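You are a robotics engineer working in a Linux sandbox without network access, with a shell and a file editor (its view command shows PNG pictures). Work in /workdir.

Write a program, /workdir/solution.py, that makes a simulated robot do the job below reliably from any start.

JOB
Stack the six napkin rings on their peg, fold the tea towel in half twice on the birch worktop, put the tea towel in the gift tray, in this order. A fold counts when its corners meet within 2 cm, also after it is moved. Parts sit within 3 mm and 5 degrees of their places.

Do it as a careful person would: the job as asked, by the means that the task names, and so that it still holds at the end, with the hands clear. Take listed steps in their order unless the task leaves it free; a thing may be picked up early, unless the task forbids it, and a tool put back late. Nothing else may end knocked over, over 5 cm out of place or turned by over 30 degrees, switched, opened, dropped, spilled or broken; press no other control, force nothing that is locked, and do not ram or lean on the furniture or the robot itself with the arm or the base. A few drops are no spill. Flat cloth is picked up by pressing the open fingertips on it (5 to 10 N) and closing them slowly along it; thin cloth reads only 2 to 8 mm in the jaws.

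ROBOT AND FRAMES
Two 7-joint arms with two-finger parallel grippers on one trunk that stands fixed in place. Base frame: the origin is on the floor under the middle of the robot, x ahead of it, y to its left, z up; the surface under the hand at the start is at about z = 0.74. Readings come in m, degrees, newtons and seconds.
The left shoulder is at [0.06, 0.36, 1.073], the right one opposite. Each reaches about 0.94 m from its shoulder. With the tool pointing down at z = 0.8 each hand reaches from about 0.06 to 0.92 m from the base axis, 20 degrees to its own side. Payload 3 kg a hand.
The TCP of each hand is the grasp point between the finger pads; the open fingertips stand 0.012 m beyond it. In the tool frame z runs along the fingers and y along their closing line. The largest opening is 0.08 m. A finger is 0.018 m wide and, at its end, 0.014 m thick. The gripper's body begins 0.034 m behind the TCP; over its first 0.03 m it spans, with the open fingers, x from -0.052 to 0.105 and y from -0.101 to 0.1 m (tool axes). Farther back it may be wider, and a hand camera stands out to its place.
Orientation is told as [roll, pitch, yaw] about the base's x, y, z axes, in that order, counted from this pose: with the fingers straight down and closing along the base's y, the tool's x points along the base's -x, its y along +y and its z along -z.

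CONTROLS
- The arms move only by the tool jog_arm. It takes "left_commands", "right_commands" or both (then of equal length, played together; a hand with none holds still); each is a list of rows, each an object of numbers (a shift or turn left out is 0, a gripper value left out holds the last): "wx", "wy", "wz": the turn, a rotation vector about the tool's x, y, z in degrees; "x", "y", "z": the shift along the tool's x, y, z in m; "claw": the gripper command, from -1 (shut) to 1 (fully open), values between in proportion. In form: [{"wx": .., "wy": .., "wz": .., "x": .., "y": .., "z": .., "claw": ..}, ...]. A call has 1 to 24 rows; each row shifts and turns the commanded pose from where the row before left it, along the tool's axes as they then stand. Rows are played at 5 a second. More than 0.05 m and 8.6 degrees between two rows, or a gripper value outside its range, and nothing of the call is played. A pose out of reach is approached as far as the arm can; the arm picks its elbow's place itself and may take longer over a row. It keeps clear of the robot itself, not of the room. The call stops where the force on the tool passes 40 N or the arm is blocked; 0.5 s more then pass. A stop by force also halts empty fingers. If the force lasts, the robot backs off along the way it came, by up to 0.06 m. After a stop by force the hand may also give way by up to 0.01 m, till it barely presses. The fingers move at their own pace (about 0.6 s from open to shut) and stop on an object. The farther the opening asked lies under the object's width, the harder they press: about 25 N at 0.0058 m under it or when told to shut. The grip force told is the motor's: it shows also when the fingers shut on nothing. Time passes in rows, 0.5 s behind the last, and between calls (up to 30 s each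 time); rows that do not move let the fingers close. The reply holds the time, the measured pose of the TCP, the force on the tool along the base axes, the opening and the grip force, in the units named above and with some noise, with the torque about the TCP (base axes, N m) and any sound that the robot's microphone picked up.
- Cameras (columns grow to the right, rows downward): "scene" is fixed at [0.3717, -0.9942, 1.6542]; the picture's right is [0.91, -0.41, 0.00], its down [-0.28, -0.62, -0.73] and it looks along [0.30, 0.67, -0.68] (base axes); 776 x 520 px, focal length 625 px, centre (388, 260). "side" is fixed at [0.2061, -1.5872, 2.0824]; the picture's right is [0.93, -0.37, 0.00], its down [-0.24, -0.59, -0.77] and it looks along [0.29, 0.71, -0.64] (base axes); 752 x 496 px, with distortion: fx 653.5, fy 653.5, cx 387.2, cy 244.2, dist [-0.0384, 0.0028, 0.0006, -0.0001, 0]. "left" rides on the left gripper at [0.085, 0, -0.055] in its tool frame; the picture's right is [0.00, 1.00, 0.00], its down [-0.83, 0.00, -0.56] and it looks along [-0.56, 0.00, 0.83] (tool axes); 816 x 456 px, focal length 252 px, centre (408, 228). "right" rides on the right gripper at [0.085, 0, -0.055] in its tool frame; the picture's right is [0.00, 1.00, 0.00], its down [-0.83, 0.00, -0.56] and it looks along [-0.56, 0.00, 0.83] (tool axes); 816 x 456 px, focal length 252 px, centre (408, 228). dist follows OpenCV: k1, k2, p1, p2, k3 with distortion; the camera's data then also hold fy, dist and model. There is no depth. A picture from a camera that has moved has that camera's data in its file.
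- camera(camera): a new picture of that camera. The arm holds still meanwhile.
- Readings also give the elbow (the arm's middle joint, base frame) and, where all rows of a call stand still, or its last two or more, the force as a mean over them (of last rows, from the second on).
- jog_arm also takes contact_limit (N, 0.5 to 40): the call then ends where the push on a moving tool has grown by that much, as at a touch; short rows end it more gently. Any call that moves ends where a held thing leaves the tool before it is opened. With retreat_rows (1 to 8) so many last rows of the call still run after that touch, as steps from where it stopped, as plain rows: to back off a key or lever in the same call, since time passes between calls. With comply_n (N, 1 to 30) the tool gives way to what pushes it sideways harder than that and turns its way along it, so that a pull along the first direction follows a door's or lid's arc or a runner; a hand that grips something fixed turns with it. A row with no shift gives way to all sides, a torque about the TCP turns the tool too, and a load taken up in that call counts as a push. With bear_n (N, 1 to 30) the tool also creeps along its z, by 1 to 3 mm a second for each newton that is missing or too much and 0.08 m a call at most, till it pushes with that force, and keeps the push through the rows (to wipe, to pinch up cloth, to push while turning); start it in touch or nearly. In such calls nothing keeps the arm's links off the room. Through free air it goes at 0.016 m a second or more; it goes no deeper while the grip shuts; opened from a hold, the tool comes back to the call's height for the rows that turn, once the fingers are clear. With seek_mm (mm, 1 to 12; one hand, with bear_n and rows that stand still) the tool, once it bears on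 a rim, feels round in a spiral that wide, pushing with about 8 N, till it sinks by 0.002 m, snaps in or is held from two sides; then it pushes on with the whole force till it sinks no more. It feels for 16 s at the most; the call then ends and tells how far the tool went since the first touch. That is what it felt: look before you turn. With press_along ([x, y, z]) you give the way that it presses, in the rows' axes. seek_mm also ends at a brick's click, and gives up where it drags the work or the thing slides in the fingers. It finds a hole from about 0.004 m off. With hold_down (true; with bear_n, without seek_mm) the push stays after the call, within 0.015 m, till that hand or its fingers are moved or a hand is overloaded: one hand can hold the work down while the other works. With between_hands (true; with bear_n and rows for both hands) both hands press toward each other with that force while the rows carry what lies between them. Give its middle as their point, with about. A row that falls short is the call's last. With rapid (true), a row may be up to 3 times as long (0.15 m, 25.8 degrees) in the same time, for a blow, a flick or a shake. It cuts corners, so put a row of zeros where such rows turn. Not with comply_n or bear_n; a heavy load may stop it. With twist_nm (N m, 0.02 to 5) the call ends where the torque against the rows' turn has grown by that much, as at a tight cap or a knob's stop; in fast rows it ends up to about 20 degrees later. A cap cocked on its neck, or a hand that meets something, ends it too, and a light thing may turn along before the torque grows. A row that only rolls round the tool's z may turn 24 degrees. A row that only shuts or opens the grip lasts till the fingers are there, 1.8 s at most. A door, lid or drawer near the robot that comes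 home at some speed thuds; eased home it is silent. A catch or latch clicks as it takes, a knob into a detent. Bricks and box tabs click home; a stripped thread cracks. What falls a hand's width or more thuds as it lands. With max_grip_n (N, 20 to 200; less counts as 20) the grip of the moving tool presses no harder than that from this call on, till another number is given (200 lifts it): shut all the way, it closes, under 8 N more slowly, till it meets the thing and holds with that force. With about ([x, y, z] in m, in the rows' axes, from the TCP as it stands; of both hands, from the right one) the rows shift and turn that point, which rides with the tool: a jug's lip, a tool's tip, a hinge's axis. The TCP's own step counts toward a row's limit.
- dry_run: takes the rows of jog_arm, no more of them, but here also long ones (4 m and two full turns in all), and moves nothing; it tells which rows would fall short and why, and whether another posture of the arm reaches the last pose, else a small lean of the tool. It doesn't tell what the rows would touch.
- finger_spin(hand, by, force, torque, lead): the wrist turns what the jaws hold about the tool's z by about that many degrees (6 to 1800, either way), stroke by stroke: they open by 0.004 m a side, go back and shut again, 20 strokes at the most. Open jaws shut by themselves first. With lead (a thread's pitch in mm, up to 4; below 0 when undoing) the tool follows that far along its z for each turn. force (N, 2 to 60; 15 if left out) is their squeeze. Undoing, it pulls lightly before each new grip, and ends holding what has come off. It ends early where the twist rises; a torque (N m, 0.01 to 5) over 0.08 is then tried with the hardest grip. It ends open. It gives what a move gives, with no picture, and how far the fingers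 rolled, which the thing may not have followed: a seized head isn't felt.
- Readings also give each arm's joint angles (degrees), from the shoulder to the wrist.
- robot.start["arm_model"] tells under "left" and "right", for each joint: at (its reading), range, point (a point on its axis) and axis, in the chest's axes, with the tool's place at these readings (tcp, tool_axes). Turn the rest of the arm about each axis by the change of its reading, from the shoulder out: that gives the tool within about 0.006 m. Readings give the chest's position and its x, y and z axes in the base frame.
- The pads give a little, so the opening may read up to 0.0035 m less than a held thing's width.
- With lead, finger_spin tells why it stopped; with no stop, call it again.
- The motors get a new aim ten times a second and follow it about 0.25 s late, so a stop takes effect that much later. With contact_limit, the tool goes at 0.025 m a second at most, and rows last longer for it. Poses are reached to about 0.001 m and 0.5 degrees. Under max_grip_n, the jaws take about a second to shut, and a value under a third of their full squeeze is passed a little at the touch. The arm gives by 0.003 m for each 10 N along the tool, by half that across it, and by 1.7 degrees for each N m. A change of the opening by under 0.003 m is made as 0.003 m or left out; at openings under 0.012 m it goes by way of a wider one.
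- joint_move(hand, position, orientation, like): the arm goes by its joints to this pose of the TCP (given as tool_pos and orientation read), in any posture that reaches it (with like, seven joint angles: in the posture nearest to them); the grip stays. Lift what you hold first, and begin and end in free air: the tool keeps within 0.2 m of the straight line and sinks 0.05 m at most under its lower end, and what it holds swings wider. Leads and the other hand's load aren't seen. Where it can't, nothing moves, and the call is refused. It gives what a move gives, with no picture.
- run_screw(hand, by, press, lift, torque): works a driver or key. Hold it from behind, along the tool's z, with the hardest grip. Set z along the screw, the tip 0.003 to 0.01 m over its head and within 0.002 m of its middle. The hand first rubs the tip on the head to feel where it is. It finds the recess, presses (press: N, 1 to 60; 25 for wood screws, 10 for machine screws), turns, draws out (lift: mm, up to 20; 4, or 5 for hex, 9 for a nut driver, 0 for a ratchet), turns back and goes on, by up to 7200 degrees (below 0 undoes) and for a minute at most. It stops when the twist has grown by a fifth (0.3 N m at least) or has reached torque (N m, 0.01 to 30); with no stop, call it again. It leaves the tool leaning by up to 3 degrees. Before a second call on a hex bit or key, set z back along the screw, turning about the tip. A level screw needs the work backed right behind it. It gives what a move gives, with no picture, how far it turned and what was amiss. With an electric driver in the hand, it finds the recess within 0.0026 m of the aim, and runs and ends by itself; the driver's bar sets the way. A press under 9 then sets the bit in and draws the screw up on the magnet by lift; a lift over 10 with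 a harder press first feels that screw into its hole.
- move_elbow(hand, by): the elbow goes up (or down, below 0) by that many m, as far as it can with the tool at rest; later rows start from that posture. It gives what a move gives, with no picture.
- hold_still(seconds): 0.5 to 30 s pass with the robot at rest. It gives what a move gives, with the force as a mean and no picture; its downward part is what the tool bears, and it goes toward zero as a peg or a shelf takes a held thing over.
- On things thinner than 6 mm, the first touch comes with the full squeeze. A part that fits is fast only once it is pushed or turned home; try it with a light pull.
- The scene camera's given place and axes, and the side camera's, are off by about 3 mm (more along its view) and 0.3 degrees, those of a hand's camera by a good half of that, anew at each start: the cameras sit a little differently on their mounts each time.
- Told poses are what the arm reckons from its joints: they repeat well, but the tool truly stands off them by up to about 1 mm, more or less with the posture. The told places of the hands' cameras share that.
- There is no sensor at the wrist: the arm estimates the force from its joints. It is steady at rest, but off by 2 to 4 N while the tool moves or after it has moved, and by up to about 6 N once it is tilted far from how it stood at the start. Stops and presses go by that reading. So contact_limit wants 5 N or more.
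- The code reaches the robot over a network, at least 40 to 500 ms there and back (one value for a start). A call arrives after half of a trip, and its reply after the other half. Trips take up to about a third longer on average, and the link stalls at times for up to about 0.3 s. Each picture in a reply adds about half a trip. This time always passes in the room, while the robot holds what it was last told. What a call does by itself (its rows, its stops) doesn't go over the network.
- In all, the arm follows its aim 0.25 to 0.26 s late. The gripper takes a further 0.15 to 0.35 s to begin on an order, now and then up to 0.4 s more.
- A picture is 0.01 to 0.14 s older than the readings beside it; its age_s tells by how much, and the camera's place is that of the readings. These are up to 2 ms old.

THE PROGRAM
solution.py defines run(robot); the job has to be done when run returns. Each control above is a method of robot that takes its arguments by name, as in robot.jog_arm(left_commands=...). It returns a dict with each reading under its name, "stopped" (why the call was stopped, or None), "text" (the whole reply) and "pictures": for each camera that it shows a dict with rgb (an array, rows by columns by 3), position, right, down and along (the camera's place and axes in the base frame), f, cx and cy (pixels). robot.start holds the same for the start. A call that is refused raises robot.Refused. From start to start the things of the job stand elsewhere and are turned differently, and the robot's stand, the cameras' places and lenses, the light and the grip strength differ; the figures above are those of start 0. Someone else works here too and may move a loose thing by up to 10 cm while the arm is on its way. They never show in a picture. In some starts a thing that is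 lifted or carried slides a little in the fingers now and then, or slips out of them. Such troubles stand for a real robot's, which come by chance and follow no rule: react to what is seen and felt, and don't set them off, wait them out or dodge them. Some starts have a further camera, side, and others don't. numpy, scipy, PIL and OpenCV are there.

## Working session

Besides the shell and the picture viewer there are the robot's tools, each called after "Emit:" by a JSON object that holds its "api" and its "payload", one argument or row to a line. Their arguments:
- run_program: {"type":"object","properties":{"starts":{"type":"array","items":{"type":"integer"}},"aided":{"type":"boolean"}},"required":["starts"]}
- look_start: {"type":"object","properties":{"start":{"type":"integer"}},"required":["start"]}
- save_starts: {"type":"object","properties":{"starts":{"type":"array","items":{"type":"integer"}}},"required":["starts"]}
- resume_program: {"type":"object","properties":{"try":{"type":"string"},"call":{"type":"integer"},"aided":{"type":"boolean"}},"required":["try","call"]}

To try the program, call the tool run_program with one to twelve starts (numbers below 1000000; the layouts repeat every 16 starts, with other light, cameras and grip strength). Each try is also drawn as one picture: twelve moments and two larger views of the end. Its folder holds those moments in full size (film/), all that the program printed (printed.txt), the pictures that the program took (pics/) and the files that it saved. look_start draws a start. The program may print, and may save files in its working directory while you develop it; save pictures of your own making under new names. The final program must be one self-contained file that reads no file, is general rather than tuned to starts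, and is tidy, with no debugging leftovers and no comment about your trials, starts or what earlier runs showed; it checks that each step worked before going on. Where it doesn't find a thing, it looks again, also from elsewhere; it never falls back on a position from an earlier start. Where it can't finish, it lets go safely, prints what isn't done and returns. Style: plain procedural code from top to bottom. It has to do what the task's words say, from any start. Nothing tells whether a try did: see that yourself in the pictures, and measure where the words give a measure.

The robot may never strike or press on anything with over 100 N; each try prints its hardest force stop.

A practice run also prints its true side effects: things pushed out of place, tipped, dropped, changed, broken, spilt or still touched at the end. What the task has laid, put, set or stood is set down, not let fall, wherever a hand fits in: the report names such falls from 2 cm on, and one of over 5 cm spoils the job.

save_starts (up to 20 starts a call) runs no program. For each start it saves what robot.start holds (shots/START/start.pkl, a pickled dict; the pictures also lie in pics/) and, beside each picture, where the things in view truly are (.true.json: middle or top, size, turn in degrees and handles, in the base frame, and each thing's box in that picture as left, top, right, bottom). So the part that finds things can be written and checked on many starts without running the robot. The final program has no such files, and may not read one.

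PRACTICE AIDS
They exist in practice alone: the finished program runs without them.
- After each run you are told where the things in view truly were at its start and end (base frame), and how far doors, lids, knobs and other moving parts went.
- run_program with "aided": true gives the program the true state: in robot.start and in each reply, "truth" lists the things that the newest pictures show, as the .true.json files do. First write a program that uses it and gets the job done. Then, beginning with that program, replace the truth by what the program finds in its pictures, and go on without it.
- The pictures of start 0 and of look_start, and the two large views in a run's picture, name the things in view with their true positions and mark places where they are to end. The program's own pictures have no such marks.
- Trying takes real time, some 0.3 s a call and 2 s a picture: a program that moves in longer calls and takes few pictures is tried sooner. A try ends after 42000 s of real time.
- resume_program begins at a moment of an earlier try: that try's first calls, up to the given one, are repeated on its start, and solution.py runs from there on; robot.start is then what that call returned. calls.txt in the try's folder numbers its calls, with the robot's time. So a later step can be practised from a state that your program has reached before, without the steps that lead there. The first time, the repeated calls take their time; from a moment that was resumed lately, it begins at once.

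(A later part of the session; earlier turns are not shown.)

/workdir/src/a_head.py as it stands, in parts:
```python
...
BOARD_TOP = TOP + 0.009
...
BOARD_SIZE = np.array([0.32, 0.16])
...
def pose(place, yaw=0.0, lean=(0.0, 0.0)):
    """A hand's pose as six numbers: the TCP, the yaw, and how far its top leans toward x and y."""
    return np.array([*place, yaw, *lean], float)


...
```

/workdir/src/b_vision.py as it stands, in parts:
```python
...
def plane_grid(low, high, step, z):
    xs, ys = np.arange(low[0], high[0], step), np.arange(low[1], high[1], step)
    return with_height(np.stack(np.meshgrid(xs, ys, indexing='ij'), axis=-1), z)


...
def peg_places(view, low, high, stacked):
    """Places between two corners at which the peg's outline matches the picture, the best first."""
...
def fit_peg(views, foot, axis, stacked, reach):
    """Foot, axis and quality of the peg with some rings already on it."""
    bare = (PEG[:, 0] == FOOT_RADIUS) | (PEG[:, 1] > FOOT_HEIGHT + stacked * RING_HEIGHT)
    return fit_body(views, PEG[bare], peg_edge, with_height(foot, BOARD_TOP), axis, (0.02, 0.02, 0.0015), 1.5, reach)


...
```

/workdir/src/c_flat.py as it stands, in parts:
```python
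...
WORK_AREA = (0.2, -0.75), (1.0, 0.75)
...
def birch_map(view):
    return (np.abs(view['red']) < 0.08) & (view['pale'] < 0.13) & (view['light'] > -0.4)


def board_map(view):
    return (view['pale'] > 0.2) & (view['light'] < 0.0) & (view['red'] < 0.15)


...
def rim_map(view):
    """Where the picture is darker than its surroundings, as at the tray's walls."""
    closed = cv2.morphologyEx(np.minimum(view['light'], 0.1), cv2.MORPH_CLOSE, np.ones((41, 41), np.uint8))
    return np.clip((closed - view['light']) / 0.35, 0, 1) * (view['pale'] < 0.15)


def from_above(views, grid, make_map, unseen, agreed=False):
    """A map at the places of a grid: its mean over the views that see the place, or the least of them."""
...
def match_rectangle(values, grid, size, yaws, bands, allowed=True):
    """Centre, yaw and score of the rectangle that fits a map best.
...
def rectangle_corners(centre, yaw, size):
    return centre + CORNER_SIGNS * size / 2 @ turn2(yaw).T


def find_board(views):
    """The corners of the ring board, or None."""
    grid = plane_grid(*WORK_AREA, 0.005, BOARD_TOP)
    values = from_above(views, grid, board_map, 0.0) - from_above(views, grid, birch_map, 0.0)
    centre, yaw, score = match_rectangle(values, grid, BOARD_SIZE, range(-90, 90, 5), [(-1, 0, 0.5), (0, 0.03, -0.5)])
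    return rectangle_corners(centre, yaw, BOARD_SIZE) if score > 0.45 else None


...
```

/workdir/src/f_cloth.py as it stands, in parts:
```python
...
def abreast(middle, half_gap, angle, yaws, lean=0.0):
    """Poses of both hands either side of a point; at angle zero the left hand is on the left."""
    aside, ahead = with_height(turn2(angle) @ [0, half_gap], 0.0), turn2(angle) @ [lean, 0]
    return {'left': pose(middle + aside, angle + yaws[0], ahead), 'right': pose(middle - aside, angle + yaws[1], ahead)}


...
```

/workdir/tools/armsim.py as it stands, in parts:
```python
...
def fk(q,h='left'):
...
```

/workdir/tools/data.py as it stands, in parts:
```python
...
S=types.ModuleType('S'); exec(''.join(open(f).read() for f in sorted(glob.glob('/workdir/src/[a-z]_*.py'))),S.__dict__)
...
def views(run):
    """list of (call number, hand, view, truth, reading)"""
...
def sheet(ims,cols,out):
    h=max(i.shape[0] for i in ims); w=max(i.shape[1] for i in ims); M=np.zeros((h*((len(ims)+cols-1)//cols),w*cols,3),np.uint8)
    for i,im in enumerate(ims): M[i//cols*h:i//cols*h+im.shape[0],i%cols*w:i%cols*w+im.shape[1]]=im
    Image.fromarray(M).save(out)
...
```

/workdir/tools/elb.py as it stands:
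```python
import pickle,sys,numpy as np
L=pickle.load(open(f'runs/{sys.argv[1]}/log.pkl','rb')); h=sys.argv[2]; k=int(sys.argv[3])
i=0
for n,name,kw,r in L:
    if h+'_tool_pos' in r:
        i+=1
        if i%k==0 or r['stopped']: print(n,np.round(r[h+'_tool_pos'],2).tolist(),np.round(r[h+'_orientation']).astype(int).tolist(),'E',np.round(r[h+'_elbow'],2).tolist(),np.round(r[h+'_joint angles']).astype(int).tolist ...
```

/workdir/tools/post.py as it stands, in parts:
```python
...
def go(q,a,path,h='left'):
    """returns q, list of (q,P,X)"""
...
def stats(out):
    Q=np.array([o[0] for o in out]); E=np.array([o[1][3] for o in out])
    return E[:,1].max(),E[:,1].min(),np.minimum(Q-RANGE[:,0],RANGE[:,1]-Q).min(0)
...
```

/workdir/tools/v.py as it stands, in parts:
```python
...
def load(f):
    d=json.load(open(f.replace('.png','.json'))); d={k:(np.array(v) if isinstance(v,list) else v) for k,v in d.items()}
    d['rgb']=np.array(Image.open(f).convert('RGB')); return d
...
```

```bash
cd /workdir; cat > /tmp/p4.py <<'E'
import sys; sys.path.insert(0,'/workdir/tools')
from post import *
TOP=S.TOP
def L(st,hg,yaws): return S.abreast(np.array(st[:3]),hg,st[3],yaws,st[4])['left']
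hub=S.pose((.66,.3,1.0))
for yh,ym in ((.205,.08),(.18,-.03)):
  for leans in ((45,45,36,9,0),(60,60,45,10,0),(60,60,20,0,0),(60,50,10,0,0),(55,55,15,0,0),(0,0,0,0,0)):
    q=np.array([6,13,0,112,0,55,6.]); x=.538
    look=S.pose((.45,np.clip(ym,-.12,.14)+.15,1.08))
    st=[(x,ym,TOP+.12,-90,0),(x,ym,TOP+.014,-90,0),(x,ym,TOP+.255,-90,0),(x,yh,TOP+.255,-90,leans[0])]+[(x,yh-o,TOP+h,-90,l) for (o,h),l in zip(((0,.24),(.095,.205),(.205,.12),(.265,.05),(.28,.027)),leans)]+[(x,yh-.31,TOP+.027,-90,0),(x,yh-.31,TOP+.2,-90,0)]
    q,out=go(q,hub,[look]+[L(s,.138,(90,90)) for s in st])
    Q=np.array([o[0] for o in out]); hi,lo,lim=stats(out)
    q2,out2=go(q,L(st[-1],.138,(90,90)),[S.pose((.45,.16,1.08))])
    print(yh,leans,'min q4 %.0f'%Q[:,3].min(),'end',np.round(q),'Ey max %.2f'%hi,'lim',np.round(lim).astype(int),'after look',np.round(q2),'%.2f'%stats(out2)[0])
E
python3 /tmp/p4.py; python3 tools/elb.py 026_start815 left 1 | tail -14 | cut -c1-150;  python3 tools/elb.py 026_start815 right 1 | tail -8 | cut -c1-150
```

```text
0.205 (45, 45, 36, 9, 0) min q4 52 end [ 26.  52.  18.  61. -15.  70.  43.] Ey max 0.36 lim [127  32 146  32 125  70  73] after look [  9. -20.  17. 138.   7.  62.  22.] 0.34
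0.205 (60, 60, 45, 10, 0) min q4 -15 end [ 38.  88.  16.  -7. -16.  99.  36.] Ey max 0.36 lim [123  -7 147 -21 117  70  77] after look [ 39. 106.  10. -84. -23. 156.  15.] 0.17
0.205 (60, 60, 20, 0, 0) min q4 59 end [ 27.  52.  18.  61. -15.  70.  43.] Ey max 0.36 lim [125  32 146  32 117  70  74] after look [  9. -20.  17. 138.   7.  62.  22.] 0.34
0.205 (60, 50, 10, 0, 0) min q4 59 end [ 28.  52.  16.  61. -13.  69.  43.] Ey max 0.36 lim [129  32 148  32 117  70  75] after look [ 11. -20.  15. 138.   6.  62.  22.] 0.35
0.205 (55, 55, 15, 0, 0) min q4 59 end [ 27.  52.  17.  61. -14.  69.  43.] Ey max 0.36 lim [127  32 147  32 120  70  74] after look [ 10. -20.  16. 138.   6.  62.  22.] 0.34
0.205 (0, 0, 0, 0, 0) min q4 59 end [32. 51.  9. 61. -7. 69. 40.] Ey max 0.36 lim [132  33 155  32 155  70  79] after look [ 20. -19.   6. 138.   2.  61.  25.] 0.36
0.18 (45, 45, 36, 9, 0) min q4 36 end [ 29.  57.  18.  51. -16.  74.  44.] Ey max 0.35 lim [125  26 146  30 126  79  73] after look [  8. -20.  17. 138.   7.  62.  22.] 0.34
0.18 (60, 60, 45, 10, 0) min q4 -7 end [38. 83.  4.  2. -4. 95. 39.] Ey max 0.35 lim [119  -3 150 -13 118  62  71] after look [ 30. 107.   3. -84.  -7. 157.  24.] 0.22
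0.18 (60, 60, 20, 0, 0) min q4 48 end [ 30.  57.  18.  51. -15.  74.  44.] Ey max 0.35 lim [124  27 146  39 118  74  73] after look [  9. -20.  17. 138.   7.  62.  22.] 0.34
0.18 (60, 50, 10, 0, 0) min q4 49 end [ 31.  57.  16.  51. -14.  74.  43.] Ey max 0.35 lim [127  27 148  39 118  79  75] after look [ 11. -20.  15. 138.   6.  62.  23.] 0.35
0.18 (55, 55, 15, 0, 0) min q4 48 end [ 30.  57.  17.  51. -15.  74.  44.] Ey max 0.35 lim [125  27 147  39 121  78  74] after look [ 10. -20.  16. 138.   6.  62.  22.] 0.34
0.18 (0, 0, 0, 0, 0) min q4 49 end [33. 56. 10. 51. -9. 73. 42.] Ey max 0.35 lim [130  27 150  39 153  79  77] after look [ 19. -19.   8. 138.   3.  61.  25.] 0.36
170 [0.67, -0.05, 0.75] [0, 0, 0] E [0.32, 0.19, 1.16] [34, 59, 0, 74, 0, 46, 34] 
171 [0.67, -0.05, 0.75] [0, 0, 0] E [0.32, 0.19, 1.17] [34, 59, 0, 75, 0, 46, 34] 
173 [0.67, -0.05, 0.99] [0, 0, 0] E [0.28, 0.21, 1.27] [34, 39, 0, 73, 0, 69, 34] 
174 [0.67, 0.16, 0.99] [60, 0, 0] E [0.32, 0.26, 1.24] [12, 47, 32, 75, -65, 111, 47] 
175 [0.67, 0.16, 0.98] [60, 0, 0] E [0.33, 0.27, 1.23] [8, 49, 38, 75, -69, 113, 49] 
176 [0.67, 0.16, 0.98] [60, 0, 0] E [0.33, 0.27, 1.23] [8, 49, 38, 75, -69, 113, 49] 
177 [0.67, 0.03, 0.92] [55, 0, 0] E [0.31, 0.15, 1.09] [32, 75, 32, 30, -70, 119, 41] 
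178 [0.67, 0.03, 0.92] [55, 0, 0] E [0.31, 0.15, 1.09] [32, 75, 32, 30, -70, 119, 41] stopped in row 1 (left hand): 
179 [0.67, 0.03, 0.91] [55, 0, 0] E [0.31, 0.15, 1.08] [33, 77, 32, 27, -71, 119, 40] 
180 [0.67, 0.03, 0.92] [55, 0, 0] E [0.3, 0.14, 1.07] [34, 78, 31, 25, -71, 120, 38] 
181 [0.67, 0.03, 0.86] [55, 0, 0] E [0.31, 0.15, 1.04] [36, 82, 19, 24, -59, 114, 40] 
182 [0.67, 0.03, 0.86] [55, 0, 0] E [0.31, 0.15, 1.04] [36, 82, 19, 24, -59, 114, 40] 
183 [0.67, 0.03, 0.95] [55, 0, 0] E [0.31, 0.15, 1.11] [36, 69, 16, 34, -56, 116, 39] 
184 [0.67, 0.03, 0.95] [55, 0, 0] E [0.31, 0.15, 1.11] [36, 69, 16, 33, -56, 117, 39] 
177 [0.4, 0.02, 0.91] [53, 0, 0] E [0.16, -0.3, 1.38] [14, 7, 28, 144, 104, 35, -54] 
178 [0.4, 0.02, 0.91] [53, 0, 0] E [0.16, -0.3, 1.38] [14, 7, 28, 144, 104, 35, -54] stopped in row 1 (left hand): 
179 [0.4, 0.02, 0.91] [53, 0, 0] E [0.09, -0.22, 1.37] [112, 18, -72, 145, 110, 53, -48] 
180 [0.4, 0.02, 0.91] [53, 0, 0] E [-0.07, -0.06, 1.12] [128, 80, -87, 151, 137, 101, -22] 
181 [0.4, 0.02, 0.83] [53, 0, 0] E [-0.05, -0.05, 1.12] [123, 78, -75, 148, 144, 97, -28] 
182 [0.4, 0.02, 0.83] [53, 0, 0] E [-0.05, -0.05, 1.12] [123, 78, -75, 148, 144, 97, -28] 
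183 [0.4, 0.02, 0.83] [53, 0, 0] E [-0.05, -0.05, 1.12] [123, 78, -75, 148, 144, 97, -28] 
184 [0.4, 0.02, 0.95] [53, 0, 0] E [-0.07, -0.07, 1.14] [129, 78, -93, 151, 131, 101, -20] 
```

```bash
cd /workdir; cat > /tmp/p5.py <<'E'
import sys; sys.path.insert(0,'/workdir/tools')
from post import *
TOP=S.TOP
def chain(q,h):
    t,A,P,J,X=fk(q,h); pts=[P[3],P[4],P[6]-.107*A[:,2]*0,t-.207*A[:,2],t-.06*A[:,2]]
    pts=[P[3],P[4],t-.207*A[:,2],t-.06*A[:,2]]
    return np.concatenate([np.linspace(a,b,12) for a,b in zip(pts[:-1],pts[1:])])
def dist(ql,qr):
    a,b=chain(ql,'left'),chain(qr,'right'); D=np.linalg.norm(a[:,None]-b,axis=2); return D.min(),np.unravel_index(D.argmin(),D.shape)
print('815 stop',dist([32,75,32,30,-70,119,41],[14,7,28,144,104,35,-54]),dist([33,77,32,27,-71,119,40],[112,18,-72,145,110,53,-48]))
hubs={'left':S.pose((.66,.3,1.0)),'right':S.pose((.48,-.35,1.08))}
q0={'left':[6,13,0,112,0,55,6.],'right':[.8,-22.3,.5,140.7,.3,61.9,1]}
for yh,ym in ((.205,.08),(.16,-.05)):
  for leans in ((45,45,36,9,0),(60,60,45,10,0),(60,60,20,0,0),(60,50,10,0,0),(55,55,15,0,0),(0,0,0,0,0)):
    x=.538; Q={}
    st=np.array([(x,ym,TOP+.12,-90,0),(x,ym,TOP+.014,-90,0),(x,ym,TOP+.255,-90,0),(x,yh,TOP+.255,-90,leans[0])]+[(x,yh-o,TOP+h,-90,l) for (o,h),l in zip(((0,.24),(.095,.205),(.205,.12),(.265,.05),(.28,.027)),leans)]+[(x,yh-.31,TOP+.027,-90,0),(x,yh-.31,TOP+.2,-90,0)])
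    st=np.concatenate([np.linspace(a,b,6)[1:] for a,b in zip(st[:-1],st[1:])])
    for h,sg in (('left',1),('right',-1)):
        a=S.pose((.45,np.clip(ym,-.12,.14)+.15*sg,1.08)); q,_=go(np.array(q0[h]),hubs[h],[a],h); Q[h]=[]
        for s in st:
            b=S.abreast(s[:3],.138,s[3],(90,90),s[4])[h]; q,_=go(q,a,[b],h); a=b; Q[h].append(q)
    d=[dist(a,b)[0] for a,b in zip(Q['left'],Q['right'])]; k=int(np.argmin(d))
    print(yh,leans,'min dist %.3f'%d[k],np.round(st[k],2),'min q4 %.0f'%np.min(Q['left'],0)[3],np.round(Q['right'][-1]))
E
python3 /tmp/p5.py
```

```text
815 stop (np.float64(0.1625199129245401), (np.int64(6), np.int64(31))) (np.float64(0.14906374630657623), (np.int64(6), np.int64(32)))
0.205 (45, 45, 36, 9, 0) min dist 0.133 [  0.54   0.08   1.   -90.     0.  ] min q4 52 [ 46.  -9. -10. 150.  -2.  38.  39.]
0.205 (60, 60, 45, 10, 0) min dist 0.123 [  0.54   0.2    0.98 -90.    60.  ] min q4 -15 [ 54.  -9. -18. 150.  -4.  38.  40.]
0.205 (60, 60, 20, 0, 0) min dist 0.123 [  0.54   0.2    0.98 -90.    60.  ] min q4 59 [ 33.  -9.   4. 150.   1.  38.  36.]
0.205 (60, 50, 10, 0, 0) min dist 0.123 [  0.54   0.2    0.98 -90.    60.  ] min q4 59 [ 24.  -9.  13. 150.   3.  38.  34.]
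0.205 (55, 55, 15, 0, 0) min dist 0.133 [  0.54   0.08   1.   -90.     0.  ] min q4 59 [ 27.  -9.  10. 150.   2.  38.  35.]
0.205 (0, 0, 0, 0, 0) min dist 0.098 [  0.54   0.2    1.   -90.     0.  ] min q4 59 [  6. -10.  32. 150.   8.  39.  31.]
0.16 (45, 45, 36, 9, 0) min dist 0.155 [  0.54   0.16   1.   -90.    45.  ] min q4 -12 [ 53. -14. -23. 155.  -8.  38.  38.]
0.16 (60, 60, 45, 10, 0) min dist 0.130 [  0.54   0.02   0.91 -90.    54.  ] min q4 -60 [ 59. -14. -29. 155. -11.  39.  40.]
0.16 (60, 60, 20, 0, 0) min dist 0.147 [  0.54   0.06   0.94 -90.    60.  ] min q4 32 [ 41. -13. -10. 155.  -3.  38.  34.]
0.16 (60, 50, 10, 0, 0) min dist 0.151 [  0.54   0.16   0.98 -90.    60.  ] min q4 32 [ 32. -13.  -0. 155.  -0.  38.  32.]
0.16 (55, 55, 15, 0, 0) min dist 0.155 [  0.54   0.16   1.   -90.    55.  ] min q4 32 [ 35. -13.  -3. 155.  -1.  38.  33.]
0.16 (0, 0, 0, 0, 0) min dist 0.113 [  0.54   0.16   1.   -90.     0.  ] min q4 32 [  2. -15.  31. 155.  12.  39.  23.]
```

```bash
cd /workdir; cat > /tmp/t1.py <<'E'
import sys; sys.path.insert(0,'/workdir/tools')
from data import *
V_=views('026_start808')
print([(n,h) for n,h,*_ in V_])
vs=[v for n,h,v,t,r in V_]
for k in (2,4,6,8):
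    grid = S.plane_grid(*S.WORK_AREA, 0.005, S.BOARD_TOP)
    values = S.from_above(vs[:k], grid, S.board_map, 0.0) - S.from_above(vs[:k], grid, S.birch_map, 0.0)
    print(S.match_rectangle(values, grid, S.BOARD_SIZE, range(-90, 90, 5), [(-1, 0, 0.5), (0, 0.03, -0.5)]))
    v=vs[k-2]; print([ (np.round(p,3),round(S.fit_peg([v],p,S.UP,0,.003)[2],2)) for p in S.peg_places(v,*S.RING_AREA,0)])
W=views('026_start812'); 
for n,h,v,t,r in W:
    if h=='right' and r['right_tool_pos'][1]<-.3:
        grid = S.plane_grid(*S.WORK_AREA, 0.004, S.TOP + S.TRAY_HEIGHT / 2); m=S.from_above([v], grid, S.rim_map, 0.0)
        print(n,S.match_rectangle(m, grid, S.TRAY_SIZE, range(-90, 90, 2), [(-0.01, 0.006, 1.0), (-0.05, -0.02, -1.0)]))
        if n==250: bad=v
sheet([vs[0]['rgb'],(S.board_map(vs[0])[...,None]*[255,0,0]+S.birch_map(vs[0])[...,None]*[0,255,0]).astype(np.uint8),bad['rgb'],(S.rim_map(bad)[...,None]*[255,255,255]).astype(np.uint8)],2,'view/a.png')
E
python3 /tmp/t1.py
```

```text
[(5, 'left'), (6, 'right'), (8, 'left'), (9, 'right'), (11, 'left'), (12, 'right'), (14, 'left'), (15, 'right')]
(array([0.835, 0.745]), 0.0, 0.32677575945854187)
[(array([0.553, 0.445, 0.749]), np.float64(0.82)), (array([0.436, 0.334, 0.749]), np.float64(0.41)), (array([0.52 , 0.412, 0.749]), np.float64(0.68)), (array([0.805, 0.319, 0.749]), np.float64(0.58))]
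(array([0.455, 0.455]), 5.0, 0.4251033663749695)
[(array([0.553, 0.445, 0.749]), np.float64(0.98)), (array([0.412, 0.334, 0.749]), np.float64(0.51)), (array([0.493, 0.403, 0.749]), np.float64(0.68)), (array([ 0.52 , -0.062,  0.749]), np.float64(0.28))]
(array([0.455, 0.455]), 5.0, 0.42258742451667786)
[(array([0.553, 0.448, 0.749]), np.float64(1.0)), (array([0.556, 0.445, 0.749]), np.float64(0.98)), (array([0.553, 0.445, 0.749]), np.float64(1.0)), (array([0.538, 0.4  , 0.749]), np.float64(0.54))]
(array([0.455, 0.455]), 5.0, 0.42332151532173157)
[(array([0.553, 0.445, 0.749]), np.float64(0.9)), (array([0.577, 0.487, 0.749]), np.float64(0.5)), (array([0.553, 0.475, 0.749]), np.float64(0.33)), (array([0.514, 0.379, 0.749]), np.float64(0.58))]
11 (array([ 0.516, -0.338]), -8.0, 0.5295631289482117)
169 (array([ 0.516, -0.338]), -8.0, 0.540876030921936)
226 (array([ 0.516, -0.338]), -8.0, 0.5448833107948303)
238 (array([ 0.516, -0.338]), -8.0, 0.5363115072250366)
250 (array([ 0.512, -0.378]), 88.0, 0.4090224802494049)
252 (array([ 0.52 , -0.334]), -8.0, 0.43919140100479126)
254 (array([ 0.508, -0.338]), -8.0, 0.32308754324913025)
262 (array([ 0.516, -0.342]), -8.0, 0.508413553237915)
```

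View /workdir/view/a.png

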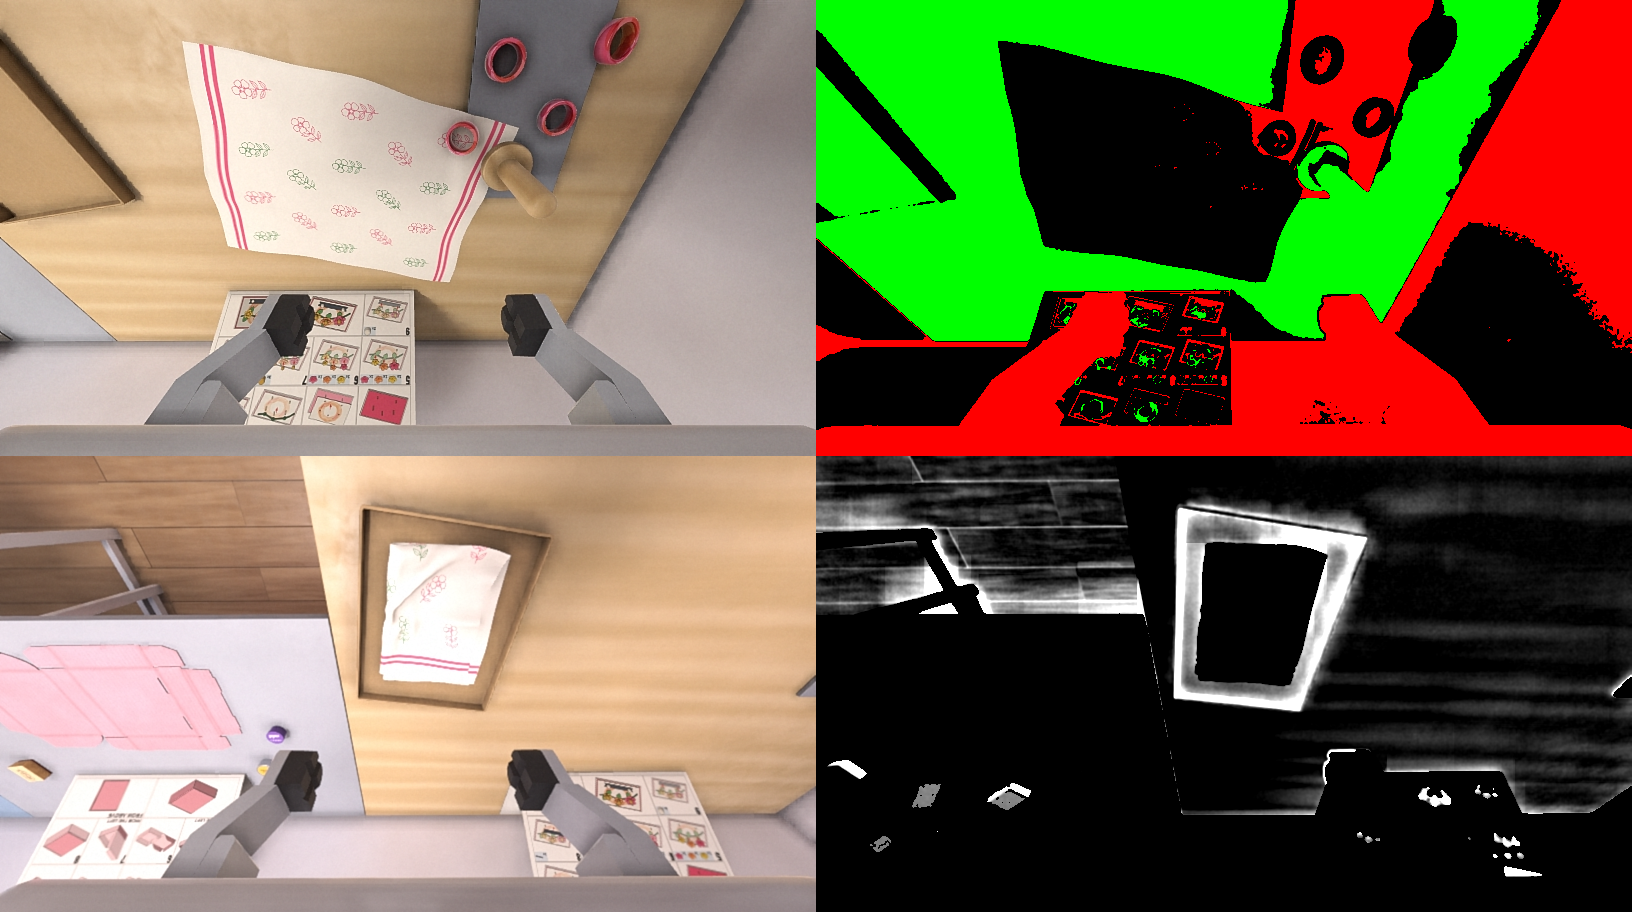

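```bash
cd /workdir; python3 - <<'E'
import re
p='src/c_flat.py'; s=open(p).read()
s=s.replace('''    """Where the picture is darker than its surroundings, as at the tray's walls."""
    closed = cv2.morphologyEx(np.minimum(view['light'], 0.1), cv2.MORPH_CLOSE, np.ones((41, 41), np.uint8))
    return np.clip((closed - view['light']) / 0.35, 0, 1) * (view['pale'] < 0.15)''','''    """Where wood or card is darker than the wood or card around it, as at the tray's walls."""
    brown = (view['pale'] < 0.15) & (view['red'] < 0.2)
    closed = cv2.morphologyEx(np.where(brown, np.minimum(view['light'], 0.1), -2), cv2.MORPH_CLOSE, np.ones((41, 41), np.uint8))
    return np.clip((closed - view['light']) / 0.35, 0, 1) * brown''')
s=s.replace('''def find_board(views):
    """The corners of the ring board, or None."""
    grid = plane_grid(*WORK_AREA, 0.005, BOARD_TOP)
    values = from_above(views, grid, board_map, 0.0) - from_above(views, grid, birch_map, 0.0)
    centre, yaw, score = match_rectangle(values, grid, BOARD_SIZE, range(-90, 90, 5), [(-1, 0, 0.5), (0, 0.03, -0.5)])
    return rectangle_corners(centre, yaw, BOARD_SIZE) if score > 0.45 else None''','''def find_board(views, peg_foot):
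    """The corners of the ring board at the peg, or None."""
    grid = plane_grid(*WORK_AREA, 0.005, BOARD_TOP)
    values = from_above(views, grid, board_map, 0.0) - from_above(views, grid, birch_map, 0.0)
    centre, yaw, score = match_rectangle(values, grid, BOARD_SIZE, range(-90, 90, 5), [(-1, 0, 0.5), (0, 0.03, -0.5)],
                                         allowed=np.linalg.norm(grid - peg_foot, axis=2) < 0.22)
    return rectangle_corners(centre, yaw, BOARD_SIZE) if score > 0.25 else None''')
open(p,'w').write(s)
E
cat > /tmp/t1.py <<'E'
import sys; sys.path.insert(0,'/workdir/tools')
from data import *
LAY=pickle.load(open('tools/layouts.pkl','rb'))
for run in sorted(glob.glob('runs/026*'))+sorted(glob.glob('runs/025_start6[05]*'))+sorted(glob.glob('runs/024_start5[57]*')):
    W=views(run[5:]); L=LAY[int(run.split('start')[1])%16]; tr=L['tray']; c=np.array((tr.get('top') or tr.get('centre'))[:2]); out=[]
    if '026' in run:
        vs=[v for n,h,v,t,r in W]; b=L['board']
        for k in (2,4):
            grid = S.plane_grid(*S.WORK_AREA, 0.005, S.BOARD_TOP)
            values = S.from_above(vs[:k], grid, S.board_map, 0.0) - S.from_above(vs[:k], grid, S.birch_map, 0.0)
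            r=S.match_rectangle(values, grid, S.BOARD_SIZE, range(-90, 90, 5), [(-1, 0, 0.5), (0, 0.03, -0.5)],allowed=np.linalg.norm(grid[...,:2]-L['peg'][:2],axis=2)<.22)
            out.append('B%s %.0f %.2f'%(np.round((r[0]-b['centre'][:2])*1000),r[1]-b['yaw']-90,r[2]))
    for n,h,v,t,r in W:
        if h=='right' and r['right_tool_pos'][1]<-.3 and r['right_tool_pos'][2]>1:
            grid = S.plane_grid(*S.WORK_AREA, 0.004, S.TOP + S.TRAY_HEIGHT / 2); m=S.from_above([v], grid, S.rim_map, 0.0)
            r=S.match_rectangle(m, grid, S.TRAY_SIZE, range(-90, 90, 2), [(-0.01, 0.006, 1.0), (-0.05, -0.02, -1.0)])
            out.append('%s %.0f %.2f'%(np.round((r[0]-c)*1000).astype(int),r[1]-tr['yaw']-90,r[2]))
    print(run[5:],' | '.join(out))
E
python3 /tmp/t1.py
```

```text
026_start800 B[-3.  0.] 5 0.51 | B[-8.  0.] 5 0.51 | [0 3] -1 0.67
026_start801 B[2. 0.] 0 0.37 | B[2. 5.] 5 0.48 | [0 4] 1 0.67 | [0 4] 1 0.68
026_start802 B[ 2. 20.] 25 0.37 | B[-3. 10.] 5 0.49 | [0 4] -1 0.66
026_start803 B[-3.  0.] 5 0.47 | B[-3.  0.] 5 0.47 | [0 3] 1 0.68
026_start804 B[-13.  15.] 25 0.39 | B[-13.   0.] 0 0.49 | [-1  5] 1 0.62 | [-1  5] 1 0.61
026_start807 B[ 2. 20.] 15 0.44 | B[-8. 20.] 15 0.50 | [0 3] 1 0.70 | [0 3] 1 0.70
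026_start808 B[7. 0.] 10 0.33 | B[2. 0.] 5 0.43
026_start811 B[-3. 25.] 15 0.52 | B[-3. 25.] 15 0.50 | [1 4] 0 0.65 | [1 4] 0 0.65
026_start812 B[ 7. -5.] 5 0.45 | B[-8. -5.] 5 0.52 | [-2 -1] 0 0.53 | [-2 -1] 0 0.54 | [-2 -1] 0 0.54 | [-2 -1] 0 0.54 | [-2 -1] 0 0.43 | [-2  3] 0 0.49 | [-2 -5] 0 0.44
026_start815 B[-8. 25.] 25 0.46 | B[-8. 30.] 25 0.45 | [3 3] 0 0.62 | [3 3] 0 0.64
025_start602 
025_start606 
025_start650 
025_start654 
024_start554 
024_start558 
024_start570 
024_start574 
```

```bash
cd /workdir; cat > /tmp/t2.py <<'E'
import sys; sys.path.insert(0,'/workdir/tools')
from post import *
rows=[]
for f in sorted(glob.glob('runs/0[12]*/log.pkl')):
    s=int(f.split('start')[1].split('/')[0].split('_')[0]); wall=LAY[s%16]['wall']; prev=False
    for n,name,kw,r in pickle.load(open(f,'rb')):
        if 'left_joint angles' not in r: continue
        t,A,P,J,X=fk(r['left_joint angles']); hit=[l for l in r['text'].splitlines() if 'leant' in l and 'left' in l]
        rows.append((f[5:-8],n,wall-P[3][1],wall-P[4][1],X[5][1],X[3][1],wall-P[6][1],hit[0][9:45] if hit else '',r['stopped']))
print('hits'); [print(r[0],r[1],np.round(r[2:7],3),r[7]) for r in rows if r[7] and not r[0].startswith('026')]
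print('closest wrists'); [print(r[0],r[1],np.round(r[2:7],3),r[7]) for r in sorted(rows,key=lambda r:r[3])[:40:2]]
print('closest elbows without hit'); [print(r[0],r[1],np.round(r[2:7],3),r[7]) for r in sorted([r for r in rows if not r[7]],key=lambda r:r[2])[:10]]
E
python3 /tmp/t2.py; python3 -c "
from PIL import Image
a=Image.open('start0/pics/000_side.png'); b=Image.open('runs/026_start812/film.png'); print(a.size,b.size)"; ls runs/026_start812/film
```

```text
hits
016_start7 32 [0.101 0.14  0.988 0.976 0.155] forearm leant on something, up to 47
016_start7 33 [0.101 0.14  0.988 0.976 0.154] forearm leant on something, up to 23
018_start33 5 [0.1   0.176 0.962 0.971 0.2  ] forearm leant on something, up to 52
018_start33 6 [0.111 0.178 0.971 0.979 0.2  ] forearm leant on something, up to 59
018_start34 5 [0.099 0.175 0.963 0.971 0.199] forearm leant on something, up to 40
018_start34 6 [0.111 0.178 0.971 0.98  0.198] forearm leant on something, up to 60
018_start35 5 [0.1   0.175 0.959 0.927 0.2  ] forearm leant on something, up to 11
018_start39 5 [0.1   0.176 0.962 0.971 0.2  ] forearm leant on something, up to 44
018_start39 6 [0.109 0.176 0.97  0.978 0.198] forearm leant on something, up to 58
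022_start318 57 [0.09  0.291 0.671 0.853 0.356] forearm leant on something, up to 12
025_start622 45 [0.098 0.282 0.825 0.88  0.331] forearm leant on something, up to 13
025_start622 46 [0.099 0.276 0.837 0.891 0.322] forearm leant on something, up to 51
025_start670 45 [0.098 0.281 0.832 0.882 0.329] forearm leant on something, up to 91
025_start670 46 [0.096 0.273 0.839 0.89  0.319] forearm leant on something, up to 50
closest wrists
016_start1 12 [0.155 0.103 0.931 0.987 0.091] 
026_start812 155 [0.202 0.106 0.955 0.609 0.102] 
016_start7 29 [0.17  0.107 0.914 0.987 0.093] 
026_start812 46 [0.119 0.108 0.994 0.779 0.122] 
026_start812 154 [0.115 0.112 0.985 0.535 0.133] 
026_start812 48 [0.196 0.115 0.963 0.881 0.104] 
026_start807 54 [0.22  0.119 0.863 0.959 0.093] 
026_start803 59 [0.269 0.121 0.806 0.911 0.09 ] 
016_start3 28 [0.193 0.124 0.944 0.98  0.109] 
026_start804 89 [0.11  0.125 0.984 0.833 0.15 ] 
026_start812 150 [0.162 0.125 0.97  0.57  0.125] 
026_start811 132 [0.102 0.126 0.951 0.966 0.12 ] forearm leant on something, up to 23
026_start801 54 [0.211 0.127 0.898 0.974 0.102] 
026_start802 131 [0.101 0.129 0.981 0.967 0.153] forearm leant on something, up to 31
026_start802 132 [0.107 0.131 0.985 0.972 0.152] forearm leant on something, up to 54
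026_start811 122 [0.101 0.132 0.927 0.97  0.119] forearm leant on something, up to 17
016_start3 94 [0.196 0.133 0.95  0.954 0.12 ] 
026_start804 134 [0.149 0.135 0.97  0.836 0.162] 
026_start804 85 [0.148 0.136 0.993 0.887 0.143] 
016_start7 33 [0.101 0.14  0.988 0.976 0.154] forearm leant on something, up to 23
closest elbows without hit
026_start804 235 [0.064 0.392 0.407 0.343 0.473] 
026_start804 236 [0.064 0.392 0.407 0.343 0.473] 
026_start812 224 [0.085 0.317 0.695 0.465 0.381] 
026_start812 225 [0.085 0.318 0.694 0.465 0.382] 
026_start812 227 [0.085 0.317 0.695 0.467 0.381] 
026_start812 229 [0.085 0.317 0.695 0.467 0.381] 
026_start812 230 [0.085 0.317 0.695 0.467 0.381] 
026_start812 231 [0.085 0.317 0.695 0.467 0.381] 
026_start812 232 [0.085 0.317 0.695 0.467 0.381] 
026_start812 233 [0.085 0.317 0.695 0.467 0.381] 
(752, 496) (1280, 1000)
00_0s.png
01_28s.png
02_55s.png
03_78s.png
04_99s.png
05_129s.png
06_163s.png
07_203s.png
08_254s.png
09_319s.png
10_368s.png
11_454s.png
```

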